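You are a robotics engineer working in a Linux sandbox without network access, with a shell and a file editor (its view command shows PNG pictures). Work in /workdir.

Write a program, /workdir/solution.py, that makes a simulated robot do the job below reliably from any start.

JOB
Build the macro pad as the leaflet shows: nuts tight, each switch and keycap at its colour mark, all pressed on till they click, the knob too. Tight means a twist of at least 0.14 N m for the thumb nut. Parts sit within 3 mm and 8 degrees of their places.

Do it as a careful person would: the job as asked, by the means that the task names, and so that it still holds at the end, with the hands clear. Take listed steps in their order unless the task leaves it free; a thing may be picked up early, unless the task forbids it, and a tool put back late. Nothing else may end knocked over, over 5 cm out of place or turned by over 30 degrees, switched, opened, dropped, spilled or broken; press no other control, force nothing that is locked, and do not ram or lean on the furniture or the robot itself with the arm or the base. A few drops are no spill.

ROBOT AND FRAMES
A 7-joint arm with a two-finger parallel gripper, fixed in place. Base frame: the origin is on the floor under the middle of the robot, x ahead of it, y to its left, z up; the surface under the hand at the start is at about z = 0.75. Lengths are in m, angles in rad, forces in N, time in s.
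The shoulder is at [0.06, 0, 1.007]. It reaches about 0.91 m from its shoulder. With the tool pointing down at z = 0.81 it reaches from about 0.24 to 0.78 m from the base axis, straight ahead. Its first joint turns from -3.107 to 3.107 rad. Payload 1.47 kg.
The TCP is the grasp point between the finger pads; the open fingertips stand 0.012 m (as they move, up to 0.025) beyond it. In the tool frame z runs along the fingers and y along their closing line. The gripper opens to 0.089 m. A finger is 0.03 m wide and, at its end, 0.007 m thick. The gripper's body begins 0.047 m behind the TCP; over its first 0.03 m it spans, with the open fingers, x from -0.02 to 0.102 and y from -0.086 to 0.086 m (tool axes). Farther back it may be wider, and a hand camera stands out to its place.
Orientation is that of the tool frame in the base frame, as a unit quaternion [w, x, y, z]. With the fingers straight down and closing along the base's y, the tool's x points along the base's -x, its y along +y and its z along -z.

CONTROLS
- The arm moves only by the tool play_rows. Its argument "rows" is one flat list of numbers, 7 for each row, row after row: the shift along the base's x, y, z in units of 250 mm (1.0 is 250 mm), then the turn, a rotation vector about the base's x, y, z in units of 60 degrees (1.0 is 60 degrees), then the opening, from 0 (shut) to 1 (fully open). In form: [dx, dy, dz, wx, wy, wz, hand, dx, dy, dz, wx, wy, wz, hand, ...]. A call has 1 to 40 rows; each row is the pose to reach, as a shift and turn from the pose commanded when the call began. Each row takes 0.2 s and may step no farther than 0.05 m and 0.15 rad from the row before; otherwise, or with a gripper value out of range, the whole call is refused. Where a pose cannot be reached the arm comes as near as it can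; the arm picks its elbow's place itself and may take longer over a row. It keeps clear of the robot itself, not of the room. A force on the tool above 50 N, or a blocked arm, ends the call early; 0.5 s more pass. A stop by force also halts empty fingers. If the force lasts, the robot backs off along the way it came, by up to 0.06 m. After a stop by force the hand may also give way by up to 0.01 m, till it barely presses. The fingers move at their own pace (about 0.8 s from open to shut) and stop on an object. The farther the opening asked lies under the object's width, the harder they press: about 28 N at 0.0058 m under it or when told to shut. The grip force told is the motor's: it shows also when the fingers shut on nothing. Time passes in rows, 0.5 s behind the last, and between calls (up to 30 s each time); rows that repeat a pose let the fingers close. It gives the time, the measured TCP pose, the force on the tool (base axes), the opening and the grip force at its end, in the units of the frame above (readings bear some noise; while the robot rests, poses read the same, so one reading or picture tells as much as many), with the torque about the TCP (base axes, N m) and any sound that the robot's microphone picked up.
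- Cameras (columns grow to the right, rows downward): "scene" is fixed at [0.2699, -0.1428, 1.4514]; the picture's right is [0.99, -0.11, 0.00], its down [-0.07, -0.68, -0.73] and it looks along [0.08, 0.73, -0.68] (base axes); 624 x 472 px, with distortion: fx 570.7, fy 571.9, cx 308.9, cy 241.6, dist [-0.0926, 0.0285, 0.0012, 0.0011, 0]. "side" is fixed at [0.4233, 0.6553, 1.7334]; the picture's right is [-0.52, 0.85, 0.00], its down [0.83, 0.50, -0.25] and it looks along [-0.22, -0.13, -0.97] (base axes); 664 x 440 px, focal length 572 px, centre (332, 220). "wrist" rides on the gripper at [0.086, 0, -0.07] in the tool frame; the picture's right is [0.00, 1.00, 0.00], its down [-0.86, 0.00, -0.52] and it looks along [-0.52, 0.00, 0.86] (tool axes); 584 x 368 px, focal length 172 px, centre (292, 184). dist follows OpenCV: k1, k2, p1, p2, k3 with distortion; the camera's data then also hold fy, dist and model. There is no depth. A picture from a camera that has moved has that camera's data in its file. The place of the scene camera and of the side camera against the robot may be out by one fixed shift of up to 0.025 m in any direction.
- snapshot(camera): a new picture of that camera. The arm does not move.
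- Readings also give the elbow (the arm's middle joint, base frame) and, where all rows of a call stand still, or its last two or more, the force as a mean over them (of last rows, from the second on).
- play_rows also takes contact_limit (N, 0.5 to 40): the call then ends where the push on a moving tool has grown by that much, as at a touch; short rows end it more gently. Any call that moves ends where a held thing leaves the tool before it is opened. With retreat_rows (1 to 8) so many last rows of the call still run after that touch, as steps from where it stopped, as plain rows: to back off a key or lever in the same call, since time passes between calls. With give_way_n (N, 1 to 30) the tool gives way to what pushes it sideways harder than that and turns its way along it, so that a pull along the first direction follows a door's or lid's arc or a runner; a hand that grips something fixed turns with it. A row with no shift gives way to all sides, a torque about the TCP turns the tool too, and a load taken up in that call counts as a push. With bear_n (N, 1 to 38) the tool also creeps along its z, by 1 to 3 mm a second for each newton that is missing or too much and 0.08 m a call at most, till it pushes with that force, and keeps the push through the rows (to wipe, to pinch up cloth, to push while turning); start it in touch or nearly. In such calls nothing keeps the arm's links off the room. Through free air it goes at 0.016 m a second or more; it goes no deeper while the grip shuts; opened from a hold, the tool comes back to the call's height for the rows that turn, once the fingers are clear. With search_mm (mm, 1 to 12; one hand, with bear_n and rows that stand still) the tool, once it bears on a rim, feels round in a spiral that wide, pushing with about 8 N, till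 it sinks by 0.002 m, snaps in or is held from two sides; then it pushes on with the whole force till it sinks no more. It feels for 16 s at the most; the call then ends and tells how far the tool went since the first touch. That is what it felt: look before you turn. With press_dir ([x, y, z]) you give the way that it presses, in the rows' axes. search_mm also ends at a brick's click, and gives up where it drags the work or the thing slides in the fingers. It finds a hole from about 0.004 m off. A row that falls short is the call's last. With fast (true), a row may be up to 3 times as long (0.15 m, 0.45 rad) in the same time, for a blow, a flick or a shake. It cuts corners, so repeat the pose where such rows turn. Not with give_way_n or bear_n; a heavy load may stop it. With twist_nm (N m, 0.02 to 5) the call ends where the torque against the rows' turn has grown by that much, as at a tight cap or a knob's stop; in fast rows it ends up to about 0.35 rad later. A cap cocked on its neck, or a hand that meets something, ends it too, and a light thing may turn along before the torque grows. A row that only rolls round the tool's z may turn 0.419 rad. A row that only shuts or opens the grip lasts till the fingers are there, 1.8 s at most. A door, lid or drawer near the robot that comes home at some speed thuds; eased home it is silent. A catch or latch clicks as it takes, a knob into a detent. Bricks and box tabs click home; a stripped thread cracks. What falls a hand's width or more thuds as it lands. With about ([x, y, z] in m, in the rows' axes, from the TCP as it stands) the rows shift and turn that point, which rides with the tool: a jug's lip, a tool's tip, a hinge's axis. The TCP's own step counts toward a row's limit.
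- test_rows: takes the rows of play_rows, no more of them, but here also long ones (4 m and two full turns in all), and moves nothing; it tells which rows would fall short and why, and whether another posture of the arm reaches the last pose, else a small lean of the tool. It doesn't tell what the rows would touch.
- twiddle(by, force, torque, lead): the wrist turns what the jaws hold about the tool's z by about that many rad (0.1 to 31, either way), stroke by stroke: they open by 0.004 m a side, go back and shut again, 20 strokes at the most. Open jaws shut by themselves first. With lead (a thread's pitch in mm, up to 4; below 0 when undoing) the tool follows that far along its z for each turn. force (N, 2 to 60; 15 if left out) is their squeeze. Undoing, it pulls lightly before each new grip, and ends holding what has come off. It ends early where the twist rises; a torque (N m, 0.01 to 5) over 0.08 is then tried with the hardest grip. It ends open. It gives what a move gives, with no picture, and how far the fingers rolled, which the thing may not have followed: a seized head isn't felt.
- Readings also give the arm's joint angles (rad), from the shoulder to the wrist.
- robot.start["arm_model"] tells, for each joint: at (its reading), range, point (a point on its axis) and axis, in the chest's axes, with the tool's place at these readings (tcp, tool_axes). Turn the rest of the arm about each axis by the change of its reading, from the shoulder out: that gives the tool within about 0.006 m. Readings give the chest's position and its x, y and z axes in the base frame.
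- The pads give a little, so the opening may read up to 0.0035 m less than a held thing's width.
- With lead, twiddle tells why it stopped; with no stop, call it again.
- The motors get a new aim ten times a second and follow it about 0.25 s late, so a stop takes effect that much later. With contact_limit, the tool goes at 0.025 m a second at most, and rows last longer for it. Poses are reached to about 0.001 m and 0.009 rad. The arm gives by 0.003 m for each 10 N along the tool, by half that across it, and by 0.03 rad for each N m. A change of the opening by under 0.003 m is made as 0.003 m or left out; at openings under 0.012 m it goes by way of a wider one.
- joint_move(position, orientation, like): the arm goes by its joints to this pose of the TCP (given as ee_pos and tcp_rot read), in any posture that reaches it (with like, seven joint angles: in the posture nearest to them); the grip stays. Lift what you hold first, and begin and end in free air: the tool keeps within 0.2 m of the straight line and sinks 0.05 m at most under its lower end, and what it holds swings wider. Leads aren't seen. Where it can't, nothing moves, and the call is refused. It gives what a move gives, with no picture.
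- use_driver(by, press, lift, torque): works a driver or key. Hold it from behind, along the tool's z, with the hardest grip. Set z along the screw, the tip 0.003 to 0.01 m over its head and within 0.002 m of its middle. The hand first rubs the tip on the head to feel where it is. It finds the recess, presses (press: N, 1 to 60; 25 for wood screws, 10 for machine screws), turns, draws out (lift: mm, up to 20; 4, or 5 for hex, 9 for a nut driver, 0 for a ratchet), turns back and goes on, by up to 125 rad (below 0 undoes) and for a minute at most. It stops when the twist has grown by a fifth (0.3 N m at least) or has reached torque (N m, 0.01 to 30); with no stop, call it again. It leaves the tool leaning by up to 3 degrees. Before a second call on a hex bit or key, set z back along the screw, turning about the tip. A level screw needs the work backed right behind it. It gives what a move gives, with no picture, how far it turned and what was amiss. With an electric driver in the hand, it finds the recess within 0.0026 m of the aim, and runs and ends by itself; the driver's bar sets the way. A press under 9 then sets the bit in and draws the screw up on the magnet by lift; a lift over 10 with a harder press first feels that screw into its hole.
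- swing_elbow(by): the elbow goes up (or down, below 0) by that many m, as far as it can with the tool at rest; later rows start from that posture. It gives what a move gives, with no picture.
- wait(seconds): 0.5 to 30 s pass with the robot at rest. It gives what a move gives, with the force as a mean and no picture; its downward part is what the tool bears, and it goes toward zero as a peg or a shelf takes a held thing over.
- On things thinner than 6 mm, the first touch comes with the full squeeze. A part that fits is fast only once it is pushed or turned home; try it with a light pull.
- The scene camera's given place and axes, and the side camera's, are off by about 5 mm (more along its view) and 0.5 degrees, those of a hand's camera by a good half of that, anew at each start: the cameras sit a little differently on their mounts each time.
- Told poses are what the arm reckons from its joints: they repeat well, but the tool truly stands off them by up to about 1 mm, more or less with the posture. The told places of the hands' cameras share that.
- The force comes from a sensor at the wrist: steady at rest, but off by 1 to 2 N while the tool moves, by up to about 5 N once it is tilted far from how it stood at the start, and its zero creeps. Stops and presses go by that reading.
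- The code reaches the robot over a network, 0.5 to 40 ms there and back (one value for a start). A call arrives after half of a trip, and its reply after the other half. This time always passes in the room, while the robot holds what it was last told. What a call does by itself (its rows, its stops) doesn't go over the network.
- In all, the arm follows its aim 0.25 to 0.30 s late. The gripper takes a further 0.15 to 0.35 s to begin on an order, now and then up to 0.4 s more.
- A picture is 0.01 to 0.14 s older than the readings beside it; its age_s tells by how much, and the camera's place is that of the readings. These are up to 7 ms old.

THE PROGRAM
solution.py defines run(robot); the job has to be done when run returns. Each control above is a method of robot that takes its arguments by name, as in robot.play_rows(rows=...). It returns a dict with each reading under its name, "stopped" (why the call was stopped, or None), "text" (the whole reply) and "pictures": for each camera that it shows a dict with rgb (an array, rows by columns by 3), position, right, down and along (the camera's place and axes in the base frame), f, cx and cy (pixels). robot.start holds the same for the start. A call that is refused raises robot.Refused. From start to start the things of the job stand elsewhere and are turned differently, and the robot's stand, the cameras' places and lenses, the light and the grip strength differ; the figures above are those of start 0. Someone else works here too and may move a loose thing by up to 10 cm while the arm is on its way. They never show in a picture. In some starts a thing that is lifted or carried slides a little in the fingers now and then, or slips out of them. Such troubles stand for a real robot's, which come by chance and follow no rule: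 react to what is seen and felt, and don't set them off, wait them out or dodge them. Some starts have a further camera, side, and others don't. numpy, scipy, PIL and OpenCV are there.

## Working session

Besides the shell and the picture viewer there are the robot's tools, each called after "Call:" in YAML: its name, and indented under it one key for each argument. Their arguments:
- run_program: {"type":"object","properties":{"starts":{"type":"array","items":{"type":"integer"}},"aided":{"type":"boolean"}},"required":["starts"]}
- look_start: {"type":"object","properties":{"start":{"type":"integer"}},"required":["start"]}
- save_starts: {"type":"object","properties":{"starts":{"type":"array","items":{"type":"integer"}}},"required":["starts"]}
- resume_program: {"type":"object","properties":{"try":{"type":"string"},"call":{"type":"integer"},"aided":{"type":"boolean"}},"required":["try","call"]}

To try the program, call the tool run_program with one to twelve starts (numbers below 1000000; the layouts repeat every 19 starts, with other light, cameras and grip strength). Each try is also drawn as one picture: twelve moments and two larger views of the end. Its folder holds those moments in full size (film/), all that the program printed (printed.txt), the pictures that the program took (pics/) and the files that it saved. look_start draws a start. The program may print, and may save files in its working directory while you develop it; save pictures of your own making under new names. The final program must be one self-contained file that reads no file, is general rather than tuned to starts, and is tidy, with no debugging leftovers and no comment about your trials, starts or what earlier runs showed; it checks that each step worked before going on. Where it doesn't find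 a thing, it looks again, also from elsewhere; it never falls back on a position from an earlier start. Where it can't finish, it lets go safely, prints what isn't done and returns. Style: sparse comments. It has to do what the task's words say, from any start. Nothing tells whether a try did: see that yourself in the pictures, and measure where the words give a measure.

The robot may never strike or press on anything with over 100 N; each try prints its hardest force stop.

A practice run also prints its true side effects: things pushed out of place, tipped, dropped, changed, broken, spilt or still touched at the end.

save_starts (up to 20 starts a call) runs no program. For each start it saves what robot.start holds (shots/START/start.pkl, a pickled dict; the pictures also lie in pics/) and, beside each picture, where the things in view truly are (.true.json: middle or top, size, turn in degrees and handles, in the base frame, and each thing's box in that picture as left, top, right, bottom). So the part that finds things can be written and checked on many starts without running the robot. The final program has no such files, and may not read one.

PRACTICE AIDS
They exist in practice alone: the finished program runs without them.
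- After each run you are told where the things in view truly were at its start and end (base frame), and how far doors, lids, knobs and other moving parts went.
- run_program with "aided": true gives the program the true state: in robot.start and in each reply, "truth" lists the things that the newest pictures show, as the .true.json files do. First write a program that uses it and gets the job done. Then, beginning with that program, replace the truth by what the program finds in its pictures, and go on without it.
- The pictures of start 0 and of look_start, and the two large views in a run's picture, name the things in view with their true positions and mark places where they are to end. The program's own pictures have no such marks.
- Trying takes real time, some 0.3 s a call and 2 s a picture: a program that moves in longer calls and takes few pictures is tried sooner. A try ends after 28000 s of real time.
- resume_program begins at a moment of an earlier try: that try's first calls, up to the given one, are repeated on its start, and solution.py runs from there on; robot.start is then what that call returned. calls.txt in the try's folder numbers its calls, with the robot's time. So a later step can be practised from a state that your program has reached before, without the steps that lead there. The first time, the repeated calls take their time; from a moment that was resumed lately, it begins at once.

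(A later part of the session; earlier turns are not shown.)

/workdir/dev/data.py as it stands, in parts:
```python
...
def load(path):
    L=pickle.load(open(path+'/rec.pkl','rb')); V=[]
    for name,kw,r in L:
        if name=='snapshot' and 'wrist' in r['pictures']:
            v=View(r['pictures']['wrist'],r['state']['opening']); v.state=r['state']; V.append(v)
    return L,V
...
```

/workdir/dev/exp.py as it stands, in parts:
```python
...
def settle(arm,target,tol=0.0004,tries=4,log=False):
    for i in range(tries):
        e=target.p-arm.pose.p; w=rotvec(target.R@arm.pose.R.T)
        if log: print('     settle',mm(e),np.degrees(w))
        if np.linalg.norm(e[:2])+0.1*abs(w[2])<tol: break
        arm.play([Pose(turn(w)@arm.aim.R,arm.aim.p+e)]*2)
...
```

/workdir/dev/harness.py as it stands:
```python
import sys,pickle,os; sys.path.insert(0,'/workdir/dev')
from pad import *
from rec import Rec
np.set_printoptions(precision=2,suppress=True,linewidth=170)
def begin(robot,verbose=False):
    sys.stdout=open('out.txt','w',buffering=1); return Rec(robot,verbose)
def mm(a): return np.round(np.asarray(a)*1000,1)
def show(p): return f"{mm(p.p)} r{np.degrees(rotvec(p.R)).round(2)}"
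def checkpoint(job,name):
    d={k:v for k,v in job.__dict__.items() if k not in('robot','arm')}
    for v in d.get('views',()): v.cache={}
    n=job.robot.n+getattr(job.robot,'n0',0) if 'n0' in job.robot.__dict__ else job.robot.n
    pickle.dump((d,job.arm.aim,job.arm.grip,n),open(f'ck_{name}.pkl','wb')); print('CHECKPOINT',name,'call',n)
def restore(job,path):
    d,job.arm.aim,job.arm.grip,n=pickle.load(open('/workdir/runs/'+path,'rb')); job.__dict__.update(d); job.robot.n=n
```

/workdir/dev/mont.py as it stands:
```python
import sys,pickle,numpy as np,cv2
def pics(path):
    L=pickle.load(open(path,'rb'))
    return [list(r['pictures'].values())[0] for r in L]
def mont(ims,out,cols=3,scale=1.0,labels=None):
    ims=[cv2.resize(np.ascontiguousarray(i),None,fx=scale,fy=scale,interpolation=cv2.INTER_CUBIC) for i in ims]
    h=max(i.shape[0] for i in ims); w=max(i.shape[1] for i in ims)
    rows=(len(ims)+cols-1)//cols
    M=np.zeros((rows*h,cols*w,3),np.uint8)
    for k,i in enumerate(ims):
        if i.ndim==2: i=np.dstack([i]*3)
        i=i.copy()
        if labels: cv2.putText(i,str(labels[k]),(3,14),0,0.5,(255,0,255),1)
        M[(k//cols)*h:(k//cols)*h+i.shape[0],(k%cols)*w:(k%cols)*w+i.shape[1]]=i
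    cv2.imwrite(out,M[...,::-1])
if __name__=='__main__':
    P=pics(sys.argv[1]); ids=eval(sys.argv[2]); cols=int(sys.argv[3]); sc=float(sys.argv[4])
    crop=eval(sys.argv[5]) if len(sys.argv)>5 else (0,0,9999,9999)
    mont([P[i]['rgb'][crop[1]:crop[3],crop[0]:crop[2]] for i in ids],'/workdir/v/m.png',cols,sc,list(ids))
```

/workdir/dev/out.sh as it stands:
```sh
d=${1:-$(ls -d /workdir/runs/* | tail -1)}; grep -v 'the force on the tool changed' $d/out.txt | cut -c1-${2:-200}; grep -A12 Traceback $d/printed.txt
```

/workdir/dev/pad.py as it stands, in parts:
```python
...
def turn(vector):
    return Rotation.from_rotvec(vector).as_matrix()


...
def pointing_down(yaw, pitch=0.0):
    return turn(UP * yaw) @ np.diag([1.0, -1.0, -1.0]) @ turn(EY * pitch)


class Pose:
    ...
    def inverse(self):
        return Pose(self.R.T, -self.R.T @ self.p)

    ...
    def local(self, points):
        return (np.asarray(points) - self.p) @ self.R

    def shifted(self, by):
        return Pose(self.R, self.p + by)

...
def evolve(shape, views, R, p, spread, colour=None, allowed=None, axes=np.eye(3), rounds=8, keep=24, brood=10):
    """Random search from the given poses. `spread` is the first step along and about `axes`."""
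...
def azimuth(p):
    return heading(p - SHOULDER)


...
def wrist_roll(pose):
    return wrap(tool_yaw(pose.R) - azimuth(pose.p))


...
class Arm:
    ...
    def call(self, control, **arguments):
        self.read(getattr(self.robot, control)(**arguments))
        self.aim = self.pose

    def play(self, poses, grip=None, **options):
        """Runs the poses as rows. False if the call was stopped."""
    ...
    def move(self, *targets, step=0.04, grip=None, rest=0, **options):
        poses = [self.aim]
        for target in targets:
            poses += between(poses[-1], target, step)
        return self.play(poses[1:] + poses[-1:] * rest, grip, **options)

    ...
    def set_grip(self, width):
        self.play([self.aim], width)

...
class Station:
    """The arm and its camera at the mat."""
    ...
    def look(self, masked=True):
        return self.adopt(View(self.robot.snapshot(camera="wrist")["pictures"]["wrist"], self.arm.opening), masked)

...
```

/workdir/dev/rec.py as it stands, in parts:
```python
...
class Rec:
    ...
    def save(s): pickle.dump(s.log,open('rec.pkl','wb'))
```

Call:
run_program:
  starts: [31,50]

```text
start 31: the program ran to its end; ended at 157 s after 120 calls; force stops 0; side effects: macro nut0 is still touched; picture: runs/012_start31/film.png
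truly, at the start (base frame, m): circuit board middle [0.269, 0.614, 0.773], turned -45.0 degrees; spacer frame middle [0.151, 0.52, 0.766], turned 142.0 degrees; switch plate middle [0.216, 0.569, 0.765], turned -45.0 degrees; thumb nut middle [0.583, 0.299, 0.761], turned 148.0 degrees; thumb nut middle [0.677, 0.298, 0.76], turned 150.0 degrees; red key switch middle [0.429, 0.32, 0.764], turned -132.0 degrees; orange key switch middle [0.336, 0.442, 0.764], turned -45.0 degrees; yellow key switch middle [0.513, 0.265, 0.764], turned -45.0 degrees; green key switch middle [0.373, 0.455, 0.764], turned 52.0 degrees; blue key switch middle [0.501, 0.298, 0.764], turned 65.0 degrees; purple key switch middle [0.372, 0.375, 0.764], turned 125.0 degrees; red keycap middle [0.322, 0.357, 0.761], turned -45.0 degrees; orange keycap middle [0.438, 0.241, 0.761], turned 100.0 degrees; yellow keycap middle [0.302, 0.302, 0.761], turned 3.0 degrees; green keycap middle [0.481, 0.218, 0.761], turned -139.0 degrees; blue keycap middle [0.243, 0.396, 0.761], turned 168.0 degrees
truly, at the end (base frame, m): circuit board middle [0.459, 0.445, 0.779], turned -45.0 degrees; spacer frame middle [0.459, 0.445, 0.774], turned -45.0 degrees; switch plate middle [0.458, 0.445, 0.777], turned -45.0 degrees; thumb nut middle [0.536, 0.379, 0.789], turned 148.0 degrees; thumb nut middle [0.677, 0.298, 0.76], turned 150.0 degrees; red key switch middle [0.429, 0.32, 0.764], turned -132.0 degrees; orange key switch middle [0.336, 0.442, 0.764], turned -45.0 degrees; yellow key switch middle [0.513, 0.265, 0.764], turned -45.0 degrees; green key switch middle [0.373, 0.455, 0.764], turned 52.0 degrees; blue key switch middle [0.501, 0.298, 0.764], turned 65.0 degrees; purple key switch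 middle [0.372, 0.375, 0.764], turned 125.0 degrees; red keycap middle [0.322, 0.357, 0.761], turned -45.0 degrees; orange keycap middle [0.438, 0.241, 0.761], turned 100.0 degrees; yellow keycap middle [0.302, 0.302, 0.761], turned 3.0 degrees; green keycap middle [0.481, 0.218, 0.761], turned -139.0 degrees; blue keycap middle [0.243, 0.396, 0.761], turned 168.0 degrees

start 50: the program ran to its end; ended at 145 s after 110 calls; force stops 0; side effects: macro nut0 is still touched; picture: runs/012_start50/film.png
truly, at the start (base frame, m): circuit board middle [0.269, 0.615, 0.773], turned -45.0 degrees; spacer frame middle [0.15, 0.52, 0.766], turned 142.0 degrees; switch plate middle [0.215, 0.569, 0.765], turned -45.0 degrees; thumb nut middle [0.583, 0.299, 0.761], turned 148.0 degrees; thumb nut middle [0.677, 0.298, 0.76], turned 150.0 degrees; red key switch middle [0.428, 0.32, 0.764], turned -132.0 degrees; orange key switch middle [0.336, 0.442, 0.764], turned -45.0 degrees; yellow key switch middle [0.513, 0.265, 0.764], turned -45.0 degrees; green key switch middle [0.373, 0.456, 0.764], turned 52.0 degrees; blue key switch middle [0.501, 0.298, 0.764], turned 65.0 degrees; purple key switch middle [0.372, 0.375, 0.764], turned 125.0 degrees; red keycap middle [0.322, 0.357, 0.761], turned -45.0 degrees; orange keycap middle [0.438, 0.241, 0.761], turned 100.0 degrees; yellow keycap middle [0.302, 0.302, 0.761], turned 3.0 degrees; green keycap middle [0.481, 0.218, 0.761], turned -139.0 degrees; blue keycap middle [0.243, 0.396, 0.761], turned 168.0 degrees
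truly, at the end (base frame, m): circuit board middle [0.46, 0.445, 0.779], turned -45.0 degrees; spacer frame middle [0.459, 0.446, 0.774], turned -45.0 degrees; switch plate middle [0.46, 0.446, 0.777], turned -45.0 degrees; thumb nut middle [0.536, 0.379, 0.789], turned 149.0 degrees; thumb nut middle [0.677, 0.298, 0.76], turned 150.0 degrees; red key switch middle [0.428, 0.32, 0.764], turned -132.0 degrees; orange key switch middle [0.336, 0.442, 0.764], turned -45.0 degrees; yellow key switch middle [0.513, 0.265, 0.764], turned -45.0 degrees; green key switch middle [0.373, 0.456, 0.764], turned 52.0 degrees; blue key switch middle [0.501, 0.298, 0.764], turned 65.0 degrees; purple key switch middle [0.372, 0.375, 0.764], turned 125.0 degrees; red keycap middle [0.322, 0.357, 0.761], turned -45.0 degrees; orange keycap middle [0.438, 0.241, 0.761], turned 100.0 degrees; yellow keycap middle [0.302, 0.302, 0.761], turned 3.0 degrees; green keycap middle [0.481, 0.218, 0.761], turned -139.0 degrees; blue keycap middle [0.243, 0.396, 0.761], turned 168.0 degrees
```

```bash
cd /workdir; for d in runs/012*; do echo $d; sh dev/out.sh $d 150; done
```

```text
runs/012_start31
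base [459.7 445.9 756.6] r[  0.     0.   -44.97]
circuit board [269.8 614.7 762.1] r[ -0.1   -0.6  -44.81] 0.7519164686207666
grip 0.054 25.7 [0.4 0.  0.2]
in hand [0.3 0.6 1.3] r[ 0.49  0.62 -0.25] 0.73
in hand [-0.5  0.1 -0.6] r[-0.14 -0.14 -0.04] 0.73
  try 0 [0. 0.] -> [  0.2   0.2 -11. ] r[-0.08  0.05 -0.09] [ 0.3  0.2 -0.6] [-0.02  0.05  0.  ] False
circuit board placed [ 0.1  0.1 11.9] r[ 0.14 -0.45 -0.12]
spacer [151.3 519.7 763.7] r[  0.05   0.04 142.03] 0.9013992819944913
grip 0.054 25.1 [-0.5 -0.1  0.8]
in hand [ 0.  -0.4  0.6] r[ 0.31 -0.07 -0.05] 0.88
in hand [ 0.9  0.5 -0.6] r[-0.64 -0.02 -0.05] 0.88
  try 0 [0. 0.] -> [ 0.8  0.4 -0.7] r[ 0.26  0.36 -0.35] [-0.5  0.3 -0.8] [ 0.02 -0.01  0.  ] True
  try 1 [-0.1  0. ] -> [ 0.   0.2 -0.9] r[0.3  0.26 0.16] [-0.1 -0.2 -0.3] [0.02 0.   0.  ] True
  try 2 [-0.1 -0.6] -> [-0.1 -0.6 -9.9] r[ 0.3   0.26 -0.35] [ 0.2  0.1 -0.7] [ 0.03 -0.01  0.04] False
spacer placed [-0.   0.  15.1] r[-0.12  0.05 -0.09]
switch plate [216.4 569.1 764. ] r[ -0.23   0.65 -45.02] 0.715361313396311
grip 0.054 25.6 [0.1 0.1 0.2]
in hand [ 0.1  0.4 -0.4] r[ 0.15 -0.47 -0.03] 0.72
in hand [-0.  -0.   0.1] r[-0.29  0.04  0.11] 0.73
  try 0 [0. 0.] -> [ 0.  -0.4 -9.2] r[ 0.33 -0.04  0.04] [ 0.3 -0.4 -0.7] [ 0.02  0.03 -0.01] False
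switch plate placed [ 0.2 -0.4 18.5] r[-0.56  0.3   0.04]
CHECKPOINT d call 101
thumb nut 0.87 [583.6 299.6 760.9] r[0. 0. 0.]
grip 0.0213 20.6 [ 0.2 -0.2 -0.1]
in hand [-0.3 -0.2  0.1] r[-0.    0.38  0.  ] 0.88
in hand [-0.1 -0.  -0.2] r[-0.    0.64  0.  ] 0.69
CHECKPOINT e call 113
OFF (0, 0) -> [-0.3  0.1 -3. ] [ 0.5 -0.4 -0.3] True
STUCK [-1.2 -1.9 -1.3]
runs/012_start50
base [459.6 443.8 754.9] r[  0.     0.   -45.04]
circuit board [269.6 613.2 761.2] r[ -0.01  -0.57 -44.85] 0.7569011507625512
grip 0.054 23.0 [ 0.2 -0.1  0.2]
in hand [ 0.4 -0.7  1.4] r[ 6.14  0.67 -0.14] 0.64
in hand [-0.5  0.1 -0.3] r[ 0.12 -0.24  0.  ] 0.67
  try 0 [0. 0.] -> [-0.   0.2 -7.9] r[ 0.15 -0.12 -0.12] [-0.1  0.   0.2] [ 0.03 -0.02  0.  ] True
circuit board placed [-0.4  0.4 12.5] r[-0.05 -0.28  0.05]
spacer [151.2 518.6 762.9] r[  0.08   0.06 141.9 ] 0.9169148045528563
grip 0.054 22.8 [-0.1  0.3  0.4]
in hand [0.  0.7 0. ] r[ 0.75 -0.12  0.08] 0.81
in hand [ 0.2 -1.  -0.2] r[-1.14  0.16  0.03] 0.82
  try 0 [0. 0.] -> [ 0.3  0.5 -0. ] r[-0.32  0.24  0.09] [-0.9  0.4  0. ] [-0.04 -0.05 -0.02] True
  try 1 [-0.3 -0.1] -> [ -0.4   0.4 -10.2] r[-0.32  0.24 -0.28] [ 0.1  0.4 -0.3] [-0.04  0.01  0.  ] False
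spacer placed [-0.7  0.1 15.4] r[-0.07  0.01 -0.02]
switch plate [216.3 567.7 763.2] r[ -0.07   0.52 -45.08] 0.7078545467297562
grip 0.054 23.2 [0.2 0.6 0.3]
in hand [-0.3 -0.1 -0.6] r[-0.15 -0.16 -0.03] 0.72
in hand [ 0.4 -0.  -0.1] r[-0.16 -0.06 -0.07] 0.74
  try 0 [0. 0.] -> [-0.   0.6 -9.7] r[-0.23  0.    0.01] [-0.2  0.3 -0.4] [-0.04 -0.02  0.  ] False
switch plate placed [-0.1  0.8 19.3] r[-0.06  0.25 -0.16]
CHECKPOINT d call 95
thumb nut 0.84 [582.7 298.1 760.2] r[0. 0. 0.]
grip 0.0211 17.8 [-0.1  0.2  0. ]
in hand [0.2 0.3 0.2] r[ 0.   -0.03 -0.  ] 0.85
in hand [-0.1  0.3  0. ] r[-0.    0.45  0.  ] 0.64
CHECKPOINT e call 107
OFF (0, 0) -> [ 0.4  0.2 -1.7] [-0.3  0.7 -0.2] True
STUCK [ 1.6  0.9 -2.6]
```

```bash
cd /workdir; cat > solution.py <<'E'
import sys; sys.path.insert(0,'/workdir/dev')
from exp import *
def run(robot):
    robot=begin(robot); job=Station(robot); arm=job.arm; restore(job,'012_start31/ck_e.pkl')
    try:
        mouth,held,base=job.mouth,job.held,job.base
        t=mouth.shifted(0.003*UP)@held.inverse(); arm.move(t,rest=1); settle(arm,t)
        arm.move(arm.aim.shifted(-0.011*UP),step=0.0015,contact_limit=3); print(show(mouth.inverse()@arm.pose@held),arm.force); print(arm.text)
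        checkpoint(job,'f')
        for i in range(5):
            arm.call('twiddle',by=6.28 if i==0 else 31,torque=0.2,lead=0.8); print(show(mouth.inverse()@arm.pose@held),arm.force,arm.torque,arm.opening); print([l for l in arm.text.split('\n') if not l.startswith(('ee_','tcp','chest','elbow','contact','torque'))])
            v=job.look(); p=Pose(mouth.R,mouth.p-0.005*UP); p=evolve(NUT.shape,[v],p.R[None],p.p[None],np.array([0.0003,0.0003,0.004,0,0,0]),'brass',brood=30)[0]; print('nut seen',mm(mouth.local(p.p)))
            if arm.stopped: break
    finally: robot.save()
E
```

```text
(no output)
```

Call:
resume_program:
  try: "012_start31"
  call: 113

```text
start 31: the program ran to its end; ended at 178 s after 8 calls; force stops 0; side effects: none; picture: runs/013_start31/film.png
truly, at the start (base frame, m): circuit board middle [0.269, 0.614, 0.773], turned -45.0 degrees; spacer frame middle [0.151, 0.52, 0.766], turned 142.0 degrees; switch plate middle [0.216, 0.569, 0.765], turned -45.0 degrees; thumb nut middle [0.583, 0.299, 0.761], turned 148.0 degrees; thumb nut middle [0.677, 0.298, 0.76], turned 150.0 degrees; red key switch middle [0.429, 0.32, 0.764], turned -132.0 degrees; orange key switch middle [0.336, 0.442, 0.764], turned -45.0 degrees; yellow key switch middle [0.513, 0.265, 0.764], turned -45.0 degrees; green key switch middle [0.373, 0.455, 0.764], turned 52.0 degrees; blue key switch middle [0.501, 0.298, 0.764], turned 65.0 degrees; purple key switch middle [0.372, 0.375, 0.764], turned 125.0 degrees; red keycap middle [0.322, 0.357, 0.761], turned -45.0 degrees; orange keycap middle [0.438, 0.241, 0.761], turned 100.0 degrees; yellow keycap middle [0.302, 0.302, 0.761], turned 3.0 degrees; green keycap middle [0.481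, 0.218, 0.761], turned -139.0 degrees; blue keycap middle [0.243, 0.396, 0.761], turned 168.0 degrees
truly, at the end (base frame, m): circuit board middle [0.46, 0.446, 0.779], turned -45.0 degrees; spacer frame middle [0.459, 0.446, 0.774], turned -45.0 degrees; switch plate middle [0.459, 0.446, 0.777], turned -45.0 degrees; thumb nut middle [0.526, 0.39, 0.783], turned 140.0 degrees; thumb nut middle [0.676, 0.298, 0.76], turned 149.0 degrees; red key switch middle [0.429, 0.32, 0.764], turned -132.0 degrees; orange key switch middle [0.336, 0.442, 0.764], turned -45.0 degrees; yellow key switch middle [0.513, 0.265, 0.764], turned -45.0 degrees; green key switch middle [0.373, 0.455, 0.764], turned 52.0 degrees; blue key switch middle [0.501, 0.298, 0.764], turned 65.0 degrees; purple key switch middle [0.372, 0.375, 0.764], turned 125.0 degrees; red keycap middle [0.322, 0.357, 0.761], turned -45.0 degrees; orange keycap middle [0.438, 0.241, 0.761], turned 100.0 degrees; yellow keycap middle [0.302, 0.302, 0.761], turned 3.0 degrees; green keycap middle [0.481, 0.218, 0.761], turned -139.0 degrees; blue keycap middle [0.243, 0.396, 0.761], turned 168.0 degrees
```

```bash
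cd /workdir; sh dev/out.sh "" 600 | grep -v '^  #'
```

```text
[-0.3  0.  -3. ] r[-0.2  -0.3  -0.15] [ 1.6 -0.1 -4. ]
time: 155.6
ee_pos: [0.5371, 0.3795, 0.8105]
tcp_rot: [-0.011, 0.383, 0.923, 0.005]
contact_force: [1.6, -0.1, -4.0]
torque: [-0.01, -0.05, -0.02]
opening: 0.0213
gripper_force: 20.8
joint angles: [0.665, 0.644, 0.0, 1.597, 0.03, 0.904, -1.707]
elbow: [0.2319, 0.134, 1.2101]
joints allow a turn about the tool's z of: [5.236, -1.745]
chest position: [0.0002, 0.0001, 1.0069]
chest axes: [[1.0, 0.0, -0.0001], [0.0, 1.0, 0.0], [0.0001, 0.0, 1.0]]
CHECKPOINT f call 119
[4.  0.9 4.1] r[   1.77    0.04 -100.  ] [0.3 0.5 0. ] [-0.07  0.04  0.  ] 0.0
['time: 177.8', 'mean force: [0.43, 0.4, -0.1]', 'opening: 0.0', 'gripper_force: 21.2', 'joint angles: [0.799, 0.635, -0.157, 1.6, 0.143, 0.918, -0.028]', 'fingers rolled: 4.887', 'strokes: 2', 'stopped: the grip shut on nothing']
nut seen [-1.9 -0.5 -3.2]
```

```bash
cd /workdir/dev; cat > t8.py <<'E'
from data import *
L,V=load('/workdir/runs/013_start31')
for k,(n,kw,r) in enumerate(L): print(k+113,n,kw,r.get('time'),r.get('ee_pos'),r.get('contact_force'),r.get('opening'),r.get('gripper_force'),r.get('stopped'),[k for k in r if k not in('time','ee_pos','tcp_rot','contact_force','torque','opening','gripper_force','joint angles','elbow','text','pictures','stopped') and 'chest' not in k])
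L2,V2=load('/workdir/runs/012_start31')
for k,(n,kw,r) in list(enumerate(L2))[112:]: print(k,n,kw,r.get('time'),r.get('ee_pos'),r.get('contact_force'),r.get('opening'),r.get('gripper_force'),r.get('stopped'))
mont([v.raw.astype(np.uint8)[100:300,190:400] for v in V2[-2:]+V],'/workdir/v/m.png',3,2.4)
E
python3 t8.py; cat ../runs/013_start31/calls.txt | tail -12
```

```text
113 start {} 149.1 [0.5367, 0.3802, 0.8171] [0.5, 0.3, -0.2] 0.0213 20.2 None ['taken', 'arm_model']
114 play_rows {} 150.1 [0.5371, 0.3803, 0.8165] [0.4, 0.3, -0.6] 0.0213 20.4 None ["joints allow a turn about the tool's z of"]
115 play_rows {} 151.0 [0.5367, 0.3789, 0.8163] [0.3, 0.2, -0.4] 0.0213 20.0 None ["joints allow a turn about the tool's z of"]
116 play_rows {} 152.0 [0.5371, 0.3806, 0.8167] [0.3, 0.1, -0.4] 0.0213 20.3 None ["joints allow a turn about the tool's z of"]
117 play_rows {} 152.9 [0.5368, 0.3793, 0.8164] [0.3, 0.2, -0.4] 0.0213 20.4 None ["joints allow a turn about the tool's z of"]
118 play_rows {} 153.9 [0.537, 0.3803, 0.8165] [0.5, 0.3, -0.3] 0.0213 20.9 None ["joints allow a turn about the tool's z of"]
119 play_rows {'contact_limit': 3} 155.6 [0.5371, 0.3795, 0.8105] [1.6, -0.1, -4.0] 0.0213 20.8 stopped in row 6: the force on the tool changed by as much as was asked; the commanded pose now lies on the row's line, as far along as the tool got ["joints allow a turn about the tool's z of", 'stopped in row 6']
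120 twiddle {'by': 6.28, 'torque': 0.2, 'lead': 0.8} 177.8 [0.5336, 0.3823, 0.8176] [0.3, 0.5, 0.0] 0.0 21.2 the grip shut on nothing ['mean force', 'fingers rolled', 'strokes']
121 snapshot {'camera': 'wrist'} None None None None None None ['taken', 'state']
112 play_rows {} 149.1 [0.5368, 0.3802, 0.8172] [0.5, 0.2, -0.4] 0.0213 20.3 None
113 snapshot {'camera': 'wrist'} None None None None None None
114 play_rows {} 150.1 [0.5372, 0.3802, 0.8163] [0.3, 0.0, -0.5] 0.0213 20.6 None
115 play_rows {} 151.0 [0.5367, 0.3797, 0.8168] [0.4, 0.1, -0.5] 0.0213 20.4 None
116 play_rows {} 152.0 [0.5367, 0.3797, 0.8167] [0.4, 0.1, -0.4] 0.0213 20.5 None
117 play_rows {} 152.9 [0.5367, 0.3797, 0.8167] [0.3, 0.1, -0.4] 0.0213 20.4 None
118 play_rows {} 153.9 [0.5367, 0.3797, 0.8155] [0.5, 0.2, -0.3] 0.0213 20.8 None
119 play_rows {'contact_limit': 3} 155.6 [0.537, 0.3796, 0.8105] [0.5, -0.4, -0.3] 0.0213 20.7 stopped in row 6: the force on the tool changed by as much as was asked; the commanded pose now lies on the row's line, as far along as the tool got
120 play_rows {'contact_limit': 6} 156.8 [0.5363, 0.3788, 0.8106] [-1.2, -1.9, -1.3] 0.0213 20.1 stopped in row 3: the force on the tool changed by as much as was asked; the commanded pose now lies on the row's line, as far along as the tool got
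110 147.4 s play_rows
111 147.5 s snapshot
112 149.1 s play_rows
113 149.1 s snapshot
114 150.1 s play_rows
115 151.0 s play_rows
116 152.0 s play_rows
117 152.9 s play_rows
118 153.9 s play_rows
119 155.6 s play_rows
120 177.8 s twiddle
121 177.9 s snapshot
```

View /workdir/v/m.png

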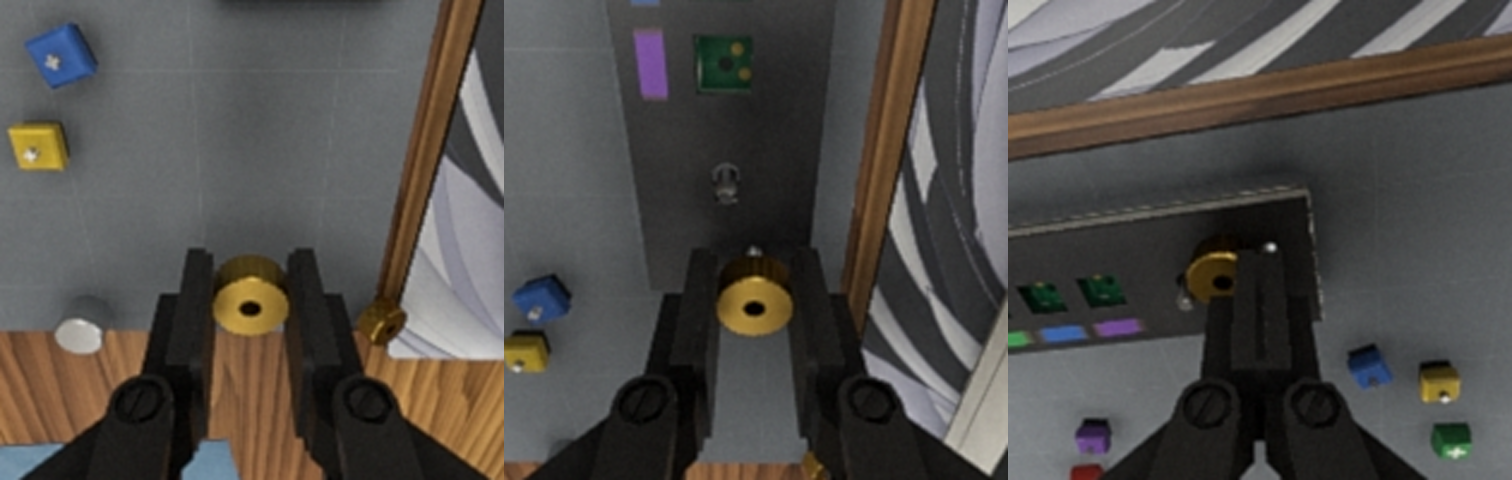

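```bash
cd /workdir; ls runs/013_start31/film; cat > solution.py <<'E'
import sys; sys.path.insert(0,'/workdir/dev')
from exp import *
def run(robot):
    robot=begin(robot); job=Station(robot); arm=job.arm; restore(job,'013_start31/ck_f.pkl')
    try:
        mouth,held,base=job.mouth,job.held,job.base
        def st(t):
            p=mouth.inverse()@arm.pose@held; print(t,mm(p.p),round(np.degrees(p.yaw)),arm.force,arm.torque,arm.opening,arm.squeeze)
        job.look(); st('start')
        a=arm.aim
        for d in(0,0.001,0.002,0.003):
            arm.move(a.shifted(-d*UP),rest=2); st(f'push {d}')
        job.look()
        for i in range(9):
            a=arm.aim; arm.play([Pose(turn(-UP*0.125*k)@a.R,a.p) for k in(1,2,3,4,4)]); st('turn')
            if i%3==2: job.look()
        arm.set_grip(0.03); st('open'); job.look()
        arm.move(arm.aim.shifted(0.02*UP),step=0.005); job.look()
    finally: robot.save()
E
python3 - <<'E'
import sys,glob,cv2; sys.path.insert(0,'/workdir/dev')
from mont import mont
im=cv2.imread('/workdir/runs/013_start31/film.png'); print(im.shape)
E
```

```text
00_0s.png
01_16s.png
02_28s.png
03_58s.png
04_69s.png
05_80s.png
06_94s.png
07_106s.png
08_119s.png
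09_136s.png
10_152s.png
11_178s.png
(1000, 1280, 3)
```

Call:
resume_program:
  try: "013_start31"
  call: 119

```text
start 31: the program ran to its end; ended at 177 s after 22 calls; force stops 0; side effects: none; picture: runs/014_start31/film.png
truly, at the start (base frame, m): circuit board middle [0.269, 0.614, 0.773], turned -45.0 degrees; spacer frame middle [0.151, 0.52, 0.766], turned 142.0 degrees; switch plate middle [0.216, 0.569, 0.765], turned -45.0 degrees; thumb nut middle [0.583, 0.299, 0.761], turned 148.0 degrees; thumb nut middle [0.677, 0.298, 0.76], turned 150.0 degrees; red key switch middle [0.429, 0.32, 0.764], turned -132.0 degrees; orange key switch middle [0.336, 0.442, 0.764], turned -45.0 degrees; yellow key switch middle [0.513, 0.265, 0.764], turned -45.0 degrees; green key switch middle [0.373, 0.455, 0.764], turned 52.0 degrees; blue key switch middle [0.501, 0.298, 0.764], turned 65.0 degrees; purple key switch middle [0.372, 0.375, 0.764], turned 125.0 degrees; red keycap middle [0.322, 0.357, 0.761], turned -45.0 degrees; orange keycap middle [0.438, 0.241, 0.761], turned 100.0 degrees; yellow keycap middle [0.302, 0.302, 0.761], turned 3.0 degrees; green keycap middle [0.481, 0.218, 0.761], turned -139.0 degrees; blue keycap middle [0.243, 0.396, 0.761], turned 168.0 degrees
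truly, at the end (base frame, m): circuit board middle [0.46, 0.446, 0.779], turned -45.0 degrees; spacer frame middle [0.459, 0.446, 0.774], turned -45.0 degrees; switch plate middle [0.459, 0.446, 0.777], turned -45.0 degrees; thumb nut middle [0.537, 0.38, 0.788], turned -109.0 degrees; thumb nut middle [0.677, 0.298, 0.76], turned 149.0 degrees; red key switch middle [0.429, 0.32, 0.764], turned -132.0 degrees; orange key switch middle [0.336, 0.442, 0.764], turned -45.0 degrees; yellow key switch middle [0.513, 0.265, 0.764], turned -45.0 degrees; green key switch middle [0.373, 0.455, 0.764], turned 52.0 degrees; blue key switch middle [0.501, 0.298, 0.764], turned 65.0 degrees; purple key switch middle [0.372, 0.375, 0.764], turned 125.0 degrees; red keycap middle [0.322, 0.357, 0.761], turned -45.0 degrees; orange keycap middle [0.438, 0.241, 0.761], turned 100.0 degrees; yellow keycap middle [0.302, 0.302, 0.761], turned 3.0 degrees; green keycap middle [0.481, 0.218, 0.761], turned -139.0 degrees; blue keycap middle [0.243, 0.396, 0.761], turned 168.0 degrees
```

```bash
cd /workdir; sh dev/out.sh "" 200; cd dev; cat > last.py <<'E'
from data import *
d=sys.argv[1] if sys.argv[1]!='-' else sorted(glob.glob('/workdir/runs/*'))[-1]
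L,V=load(d); ids=eval(sys.argv[2]) if sys.argv[2]!='-' else range(len(V)); x0,y0,x1,y1=eval(sys.argv[5]) if len(sys.argv)>5 else (0,0,584,368)
mont([np.clip(255*(V[i].raw[y0:y1,x0:x1]/255)**0.75,0,255).astype(np.uint8) for i in ids],'/workdir/v/m.png',int(sys.argv[3]),float(sys.argv[4]),[i%len(V) for i in ids])
E
python3 last.py - - 4 3 232,160,352,280
```

```text
start [-0.2 -0.1 -2.9] 0 [ 1.6 -0.1 -4. ] [-0.01 -0.05 -0.02] 0.0213 20.2
push 0 [ 0.1 -0.3 -1.2] 0 [ 0.3  0.  -0.3] [-0.01  0.03  0.  ] 0.0213 20.4
push 0.001 [ 0.1  0.3 -2. ] 0 [ 2.  -0.5 -0.5] [-0.04 -0.03  0.  ] 0.0213 20.0
push 0.002 [ 0.4  0.1 -3.1] 0 [ 1.  -0.4  0.5] [-0.03  0.   -0.01] 0.0213 20.4
push 0.003 [ 0.4 -0.  -3.3] 0 [ 0.2 -0.1  2.2] [-0.06  0.02  0.  ] 0.0213 20.4
turn [ 0.   0.2 -3.2] -29 [-0.4 -1.4  2.9] [-0.04  0.04  0.01] 0.0213 21.3
turn [ 0.1  0.2 -3.3] -57 [-0.8 -1.8  3.3] [-0.03  0.01  0.02] 0.0213 20.5
turn [ 0.1  0.4 -3.5] -86 [1.  0.2 0.5] [-0.05  0.04  0.  ] 0.0213 20.3
turn [ 0.   0.4 -3.5] -114 [ 0.5  0.3 -0.1] [-0.03  0.03 -0.01] 0.0213 20.4
turn [ 0.2  0.5 -3.6] -143 [0.1 0.2 0. ] [-0.02  0.08 -0.02] 0.0213 20.8
turn [ 0.3  0.5 -3.8] -172 [0.5 0.4 0.1] [-0.05  0.03 -0.02] 0.0213 20.6
turn [ 0.3  0.4 -3.9] 159 [ 0.5  0.5 -0.4] [-0.04  0.08 -0.02] 0.0213 20.3
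turn [ 0.4  0.3 -4. ] 131 [-0.1  0.1  0. ] [-0.01  0.02  0.  ] 0.0213 20.5
turn [ 0.3  0.2 -4.2] 102 [0.3 0.1 0. ] [-0.02  0.03 -0.02] 0.0213 20.6
open [ 0.3  0.2 -4.2] 102 [ 0.1  0.3 -0.1] [-0.04  0.02  0.  ] 0.0297 0.1
```

View /workdir/v/m.png

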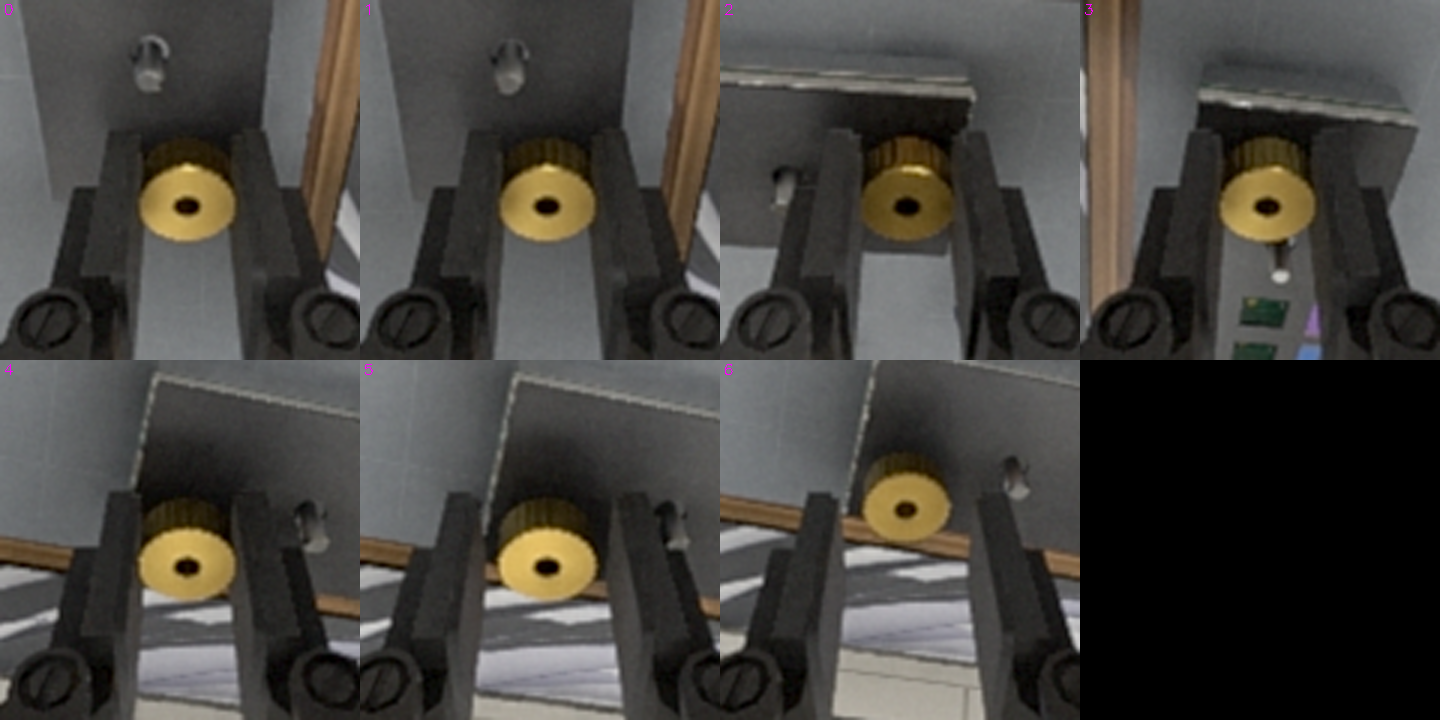

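```bash
cd /workdir; cat > solution.py <<'E'
import sys; sys.path.insert(0,'/workdir/dev')
from exp import *
def extra(arm): return [l for l in arm.text.split('\n') if not l.startswith(('ee_','tcp','chest','elbow','contact','torque','time','opening','gripper','joint','mean'))]
def run(robot):
    robot=begin(robot); job=Station(robot); arm=job.arm; restore(job,'013_start31/ck_f.pkl'); robot.n=139; arm.aim=arm.pose
    try:
        mouth,held,base=job.mouth,job.held,job.base
        def st(t):
            p=mouth.inverse()@arm.pose@held; print(t,mm(p.p),round(np.degrees(p.yaw)),arm.force,arm.torque,arm.opening,arm.squeeze,extra(arm))
        st('start'); c=arm.pose.p.copy(); az=azimuth(c)
        for i in range(8):
            arm.move(Pose(pointing_down(az+2.5),c),grip=0.03); arm.set_grip(0.0); st('shut')
            n=25; rows=[Pose(pointing_down(az+2.5-5*k/n),c-UP*0.00125*5*k/n/6.283) for k in range(1,n+1)]
            arm.play(rows,twist_nm=0.1); st('turned'); c[2]=arm.pose.p[2]
            if arm.stopped: break
            arm.set_grip(0.03)
        for k in range(6):
            a=arm.aim; arm.play([Pose(turn(-UP*0.05*k)@a.R,a.p) for k in(1,2,2,2)]); st('more')
            if abs(arm.torque[2])>0.3: break
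        arm.set_grip(0.03); arm.fly(arm.aim.shifted(0.04*UP),step=0.01); job.look()
        checkpoint(job,'g')
    finally: robot.save()
E
sed -n '135,142p' runs/014_start31/calls.txt
```

```text
135 172.8 s play_rows
136 174.3 s play_rows
137 174.3 s snapshot
138 175.5 s play_rows
139 175.5 s snapshot
140 177.1 s play_rows
141 177.1 s snapshot
```

Call:
resume_program:
  try: "014_start31"
  call: 139

```text
start 31: the program ran to its end; ended at 304 s after 49 calls; force stops 0; side effects: none; picture: runs/015_start31/film.png
truly, at the start (base frame, m): circuit board middle [0.269, 0.614, 0.773], turned -45.0 degrees; spacer frame middle [0.151, 0.52, 0.766], turned 142.0 degrees; switch plate middle [0.216, 0.569, 0.765], turned -45.0 degrees; thumb nut middle [0.583, 0.299, 0.761], turned 148.0 degrees; thumb nut middle [0.677, 0.298, 0.76], turned 150.0 degrees; red key switch middle [0.429, 0.32, 0.764], turned -132.0 degrees; orange key switch middle [0.336, 0.442, 0.764], turned -45.0 degrees; yellow key switch middle [0.513, 0.265, 0.764], turned -45.0 degrees; green key switch middle [0.373, 0.455, 0.764], turned 52.0 degrees; blue key switch middle [0.501, 0.298, 0.764], turned 65.0 degrees; purple key switch middle [0.372, 0.375, 0.764], turned 125.0 degrees; red keycap middle [0.322, 0.357, 0.761], turned -45.0 degrees; orange keycap middle [0.438, 0.241, 0.761], turned 100.0 degrees; yellow keycap middle [0.302, 0.302, 0.761], turned 3.0 degrees; green keycap middle [0.481, 0.218, 0.761], turned -139.0 degrees; blue keycap middle [0.243, 0.396, 0.761], turned 168.0 degrees
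truly, at the end (base frame, m): circuit board middle [0.459, 0.446, 0.779], turned -45.0 degrees; spacer frame middle [0.46, 0.446, 0.774], turned -45.0 degrees; switch plate middle [0.46, 0.446, 0.777], turned -45.0 degrees; thumb nut middle [0.537, 0.38, 0.783], turned -112.0 degrees; thumb nut middle [0.677, 0.298, 0.76], turned 149.0 degrees; red key switch middle [0.429, 0.32, 0.764], turned -132.0 degrees; orange key switch middle [0.336, 0.442, 0.764], turned -45.0 degrees; yellow key switch middle [0.513, 0.265, 0.764], turned -45.0 degrees; green key switch middle [0.373, 0.455, 0.764], turned 52.0 degrees; blue key switch middle [0.501, 0.298, 0.764], turned 65.0 degrees; purple key switch middle [0.372, 0.375, 0.764], turned 125.0 degrees; red keycap middle [0.322, 0.357, 0.761], turned -45.0 degrees; orange keycap middle [0.438, 0.241, 0.761], turned 100.0 degrees; yellow keycap middle [0.302, 0.302, 0.761], turned 3.0 degrees; green keycap middle [0.481, 0.218, 0.761], turned -139.0 degrees; blue keycap middle [0.243, 0.396, 0.761], turned 168.0 degrees
```

```bash
cd /workdir; sh dev/out.sh "" 260 | grep -v '^  #'
```

```text
start [ 0.5 -0.  -4.2] 102 [0.1 0.2 0. ] [-0.03  0.02 -0.01] 0.0297 0.1 ['taken']
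shut [ 0.2  0.5 -3.5] 47 [ 0.4  0.4 -0.3] [-0.03  0.06 -0.02] 0.0216 25.8 []
turned [ 0.2  0.4 -4.9] 120 [ 0.4 -0.4 -0.2] [-0.05  0.05 -0.02] 0.0216 25.9 []
shut [ 0.1  0.1 -4.4] 47 [ 0.3  0.7 -0.2] [-0.03  0.01  0.01] 0.0219 26.1 []
turned [ 0.4  0.5 -5.6] 120 [-0.4 -0.2 -0.2] [-0.03  0.   -0.03] 0.0219 25.6 []
shut [ 0.2  0.1 -5.4] 47 [0.2 0.3 0.1] [-0.04  0.04  0.  ] 0.0216 25.5 []
turned [ 0.4  0.2 -6.7] 120 [0.  0.1 0.1] [-0.05  0.03  0.03] 0.0216 25.9 []
shut [ 0.2  0.5 -6.7] 47 [0.4 0.2 0.3] [-0.06  0.05  0.  ] 0.0216 25.9 []
turned [ 0.2  0.7 -8. ] 120 [-0.8 -1.9  0.1] [-0.05  0.03  0.01] 0.0216 25.7 []
shut [ 0.5  0.4 -7.7] 47 [0.7 0.8 0.5] [-0.03  0.1  -0.01] 0.0219 25.6 []
turned [ 0.2  0.9 -9.1] 120 [-1.3 -2.5 -0.2] [-0.05  0.03  0.01] 0.0219 25.8 []
shut [ 0.4  0.2 -8.7] 47 [ 0.4  0.5 -0.1] [0.01 0.03 0.02] 0.0216 25.6 []
turned [ 0.4  0.6 -9.9] 121 [-0.1  0.  -0.1] [-0.09 -0.02  0.02] 0.0216 25.9 []
shut [ 0.3  0.1 -9.8] 47 [ 0.2 -0.2  0.2] [-0.01  0.03  0.  ] 0.0219 25.8 []
turned [ 0.2 -0.  -9.9] -5 [0.2 0.3 0. ] [-0.05  0.   -0.04] 0.0219 26.1 ['stopped in row 6: the torque grew by the amount asked; the commanded pose is now the measured one']
more [  0.1   0.  -10. ] -10 [ 0.2  0.3 -0.2] [-0.04  0.03  0.01] 0.0219 26.1 []
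more [  0.1   0.  -10. ] -16 [ 0.4 -0.3  0.1] [0.02 0.03 0.05] 0.0219 26.3 []
more [  0.1   0.  -10. ] -22 [0.2 0.4 0.1] [-0.03  0.05  0.05] 0.0219 26.2 []
more [  0.1   0.1 -10. ] -28 [ 0.3 -0.1  0.1] [-0.01  0.01  0.04] 0.0219 25.8 []
more [  0.1   0.1 -10. ] -33 [-0.1  0.3  0.2] [0.   0.03 0.06] 0.0219 25.9 []
more [  0.    0.  -10.1] -39 [0.3 0.  0.4] [-0.04  0.03  0.07] 0.0219 25.9 []
CHECKPOINT g call 188
```

```bash
cd /workdir; cat >> dev/exp.py <<'E'
def extra(arm): return [l[:110] for l in arm.text.split('\n') if not l.startswith(('ee_','tcp','chest','elbow','contact','torque','time','opening','gripper','joint','mean'))]
E
cat > solution.py <<'E'
import sys; sys.path.insert(0,'/workdir/dev')
from exp import *
def run(robot):
    robot=begin(robot); job=Station(robot); arm=job.arm; restore(job,'013_start31/ck_f.pkl'); robot.n=185; arm.aim=arm.pose; arm.grip=0
    try:
        mouth,held,base=job.mouth,job.held,job.base
        def st(t):
            p=mouth.inverse()@arm.pose@held; print(t,mm(p.p),round(np.degrees(p.yaw)),arm.force,arm.torque,arm.opening,arm.squeeze,extra(arm))
        for k in range(16):
            a=arm.aim; arm.play([Pose(turn(-UP*0.1*k)@a.R,a.p) for k in(1,2,2,2)]); st('more')
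            if abs(arm.torque[2])>0.6: break
        arm.set_grip(0.03); st('open')
    finally: robot.save()
E
tail -5 runs/015_start31/calls.txt
```

```text
184 299.9 s play_rows
185 301.2 s play_rows
186 302.4 s play_rows
187 304.1 s play_rows
188 304.1 s snapshot
```

Call:
resume_program:
  try: "015_start31"
  call: 185

```text
start 31: the program ran to its end; ended at 324 s after 17 calls; force stops 0; side effects: none; picture: runs/016_start31/film.png
truly, at the start (base frame, m): circuit board middle [0.269, 0.614, 0.773], turned -45.0 degrees; spacer frame middle [0.151, 0.52, 0.766], turned 142.0 degrees; switch plate middle [0.216, 0.569, 0.765], turned -45.0 degrees; thumb nut middle [0.583, 0.299, 0.761], turned 148.0 degrees; thumb nut middle [0.677, 0.298, 0.76], turned 150.0 degrees; red key switch middle [0.429, 0.32, 0.764], turned -132.0 degrees; orange key switch middle [0.336, 0.442, 0.764], turned -45.0 degrees; yellow key switch middle [0.513, 0.265, 0.764], turned -45.0 degrees; green key switch middle [0.373, 0.455, 0.764], turned 52.0 degrees; blue key switch middle [0.501, 0.298, 0.764], turned 65.0 degrees; purple key switch middle [0.372, 0.375, 0.764], turned 125.0 degrees; red keycap middle [0.322, 0.357, 0.761], turned -45.0 degrees; orange keycap middle [0.438, 0.241, 0.761], turned 100.0 degrees; yellow keycap middle [0.302, 0.302, 0.761], turned 3.0 degrees; green keycap middle [0.481, 0.218, 0.761], turned -139.0 degrees; blue keycap middle [0.243, 0.396, 0.761], turned 168.0 degrees
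truly, at the end (base frame, m): circuit board middle [0.459, 0.446, 0.779], turned -45.0 degrees; spacer frame middle [0.46, 0.445, 0.774], turned -45.0 degrees; switch plate middle [0.46, 0.445, 0.776], turned -45.0 degrees; thumb nut middle [0.537, 0.38, 0.783], turned 74.0 degrees; thumb nut middle [0.677, 0.298, 0.76], turned 149.0 degrees; red key switch middle [0.429, 0.32, 0.764], turned -132.0 degrees; orange key switch middle [0.336, 0.442, 0.764], turned -45.0 degrees; yellow key switch middle [0.513, 0.265, 0.764], turned -45.0 degrees; green key switch middle [0.373, 0.455, 0.764], turned 52.0 degrees; blue key switch middle [0.501, 0.298, 0.764], turned 65.0 degrees; purple key switch middle [0.372, 0.375, 0.764], turned 125.0 degrees; red keycap middle [0.322, 0.357, 0.761], turned -45.0 degrees; orange keycap middle [0.438, 0.241, 0.761], turned 100.0 degrees; yellow keycap middle [0.302, 0.302, 0.761], turned 3.0 degrees; green keycap middle [0.481, 0.218, 0.761], turned -139.0 degrees; blue keycap middle [0.243, 0.396, 0.761], turned 168.0 degrees
```

```bash
cd /workdir; sh dev/out.sh "" 260 | grep -v '^  #'
```

```text
more [-0.1  0.1 -9.9] -51 [0.6 0.1 0. ] [-0.02  0.08  0.07] 0.0219 25.8 []
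more [ -0.1   0.2 -10. ] -62 [0.2 0.3 0.3] [-0.03  0.04  0.05] 0.0219 25.8 []
more [ -0.    0.2 -10. ] -73 [0.3 0.1 0.1] [-0.04  0.06  0.06] 0.0219 25.8 []
more [ -0.    0.2 -10. ] -85 [0.4 0.1 0. ] [-0.02  0.08  0.08] 0.0219 25.8 []
more [ -0.1   0.3 -10. ] -96 [ 0.3  0.1 -0.1] [-0.03  0.05  0.  ] 0.0219 26.3 []
more [ -0.    0.4 -10. ] -108 [0.1 0.2 0. ] [-0.01  0.02  0.02] 0.0219 26.1 []
more [  0.    0.4 -10. ] -120 [ 0.3  0.3 -0.1] [0.   0.06 0.01] 0.0219 26.0 []
more [  0.1   0.4 -10. ] -131 [ 0.   0.4 -0.2] [-0.02  0.02  0.03] 0.0219 25.8 []
more [  0.1   0.5 -10. ] -142 [ 0.3  0.3 -0.3] [-0.01  0.08  0.01] 0.0219 25.8 []
more [  0.2   0.6 -10.1] -153 [ 0.3  0.6 -0.1] [-0.04  0.08  0.  ] 0.0219 25.8 []
more [  0.2   0.6 -10.1] -165 [ 0.6  0.3 -0.1] [0.   0.13 0.01] 0.0219 25.9 []
more [  0.2   0.6 -10.2] -176 [ 0.4  0.2 -0.1] [-0.03  0.08  0.04] 0.0219 26.3 []
more [  0.3   0.6 -10.2] 172 [0.6 0.  0.1] [0.   0.06 0.04] 0.0219 26.3 []
more [  0.2   0.6 -10.2] 161 [ 0.3  0.2 -0.3] [-0.04  0.09  0.05] 0.0219 25.6 []
more [  0.3   0.5 -10.3] 149 [ 0.   0.5 -0.2] [-0.06  0.07  0.04] 0.0219 26.3 []
more [  0.4   0.5 -10.3] 138 [ 0.9  0.7 -0.1] [-0.05  0.13  0.01] 0.0216 25.7 []
open [  0.4   0.5 -10.3] 138 [ 0.4  0.3 -0.2] [-0.04  0.07  0.01] 0.0297 0.1 []
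```

```bash
cd /workdir; cat > solution.py <<'E'
import sys; sys.path.insert(0,'/workdir/dev')
from exp import *
def run(robot):
    robot=begin(robot); job=Station(robot); arm=job.arm; restore(job,'013_start31/ck_f.pkl'); robot.n=179; arm.aim=arm.pose; arm.grip=0
    try:
        mouth,held,base=job.mouth,job.held,job.base
        def st(t):
            p=mouth.inverse()@arm.pose@held; print(t,mm(p.p),round(np.degrees(p.yaw)),arm.force,arm.torque,arm.opening,arm.squeeze,extra(arm))
        st('start')
        for lim in (0.1,0.12,0.15,0.15,0.2,0.2,0.25,0.3,0.4):
            if wrist_roll(arm.pose)<-1.2:
                c=arm.pose.p; arm.set_grip(0.03); arm.move(Pose(pointing_down(azimuth(c)+2.5),c)); arm.set_grip(0); st('regrip')
            a=arm.aim; arm.play([Pose(turn(-UP*0.05*k)@a.R,a.p) for k in range(1,21)],twist_nm=lim); st(f'lim {lim}')
        arm.set_grip(0.03); st('open')
    finally: robot.save()
E
sed -n 177,180p runs/015_start31/calls.txt; grep 'torque grew' runs/015_start31/out.txt | cut -c1-80
```

```text
177 290.2 s play_rows
178 291.4 s play_rows
179 293.1 s play_rows
180 294.4 s play_rows
  #179 t293.1 play_rows {'twist_nm': 0.1} [0.5365, 0.3803, 0.8036] F [0.2, 0.3, 
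turned [ 0.2 -0.  -9.9] -5 [0.2 0.3 0. ] [-0.05  0.   -0.04] 0.0219 26.1 ['stopp
```

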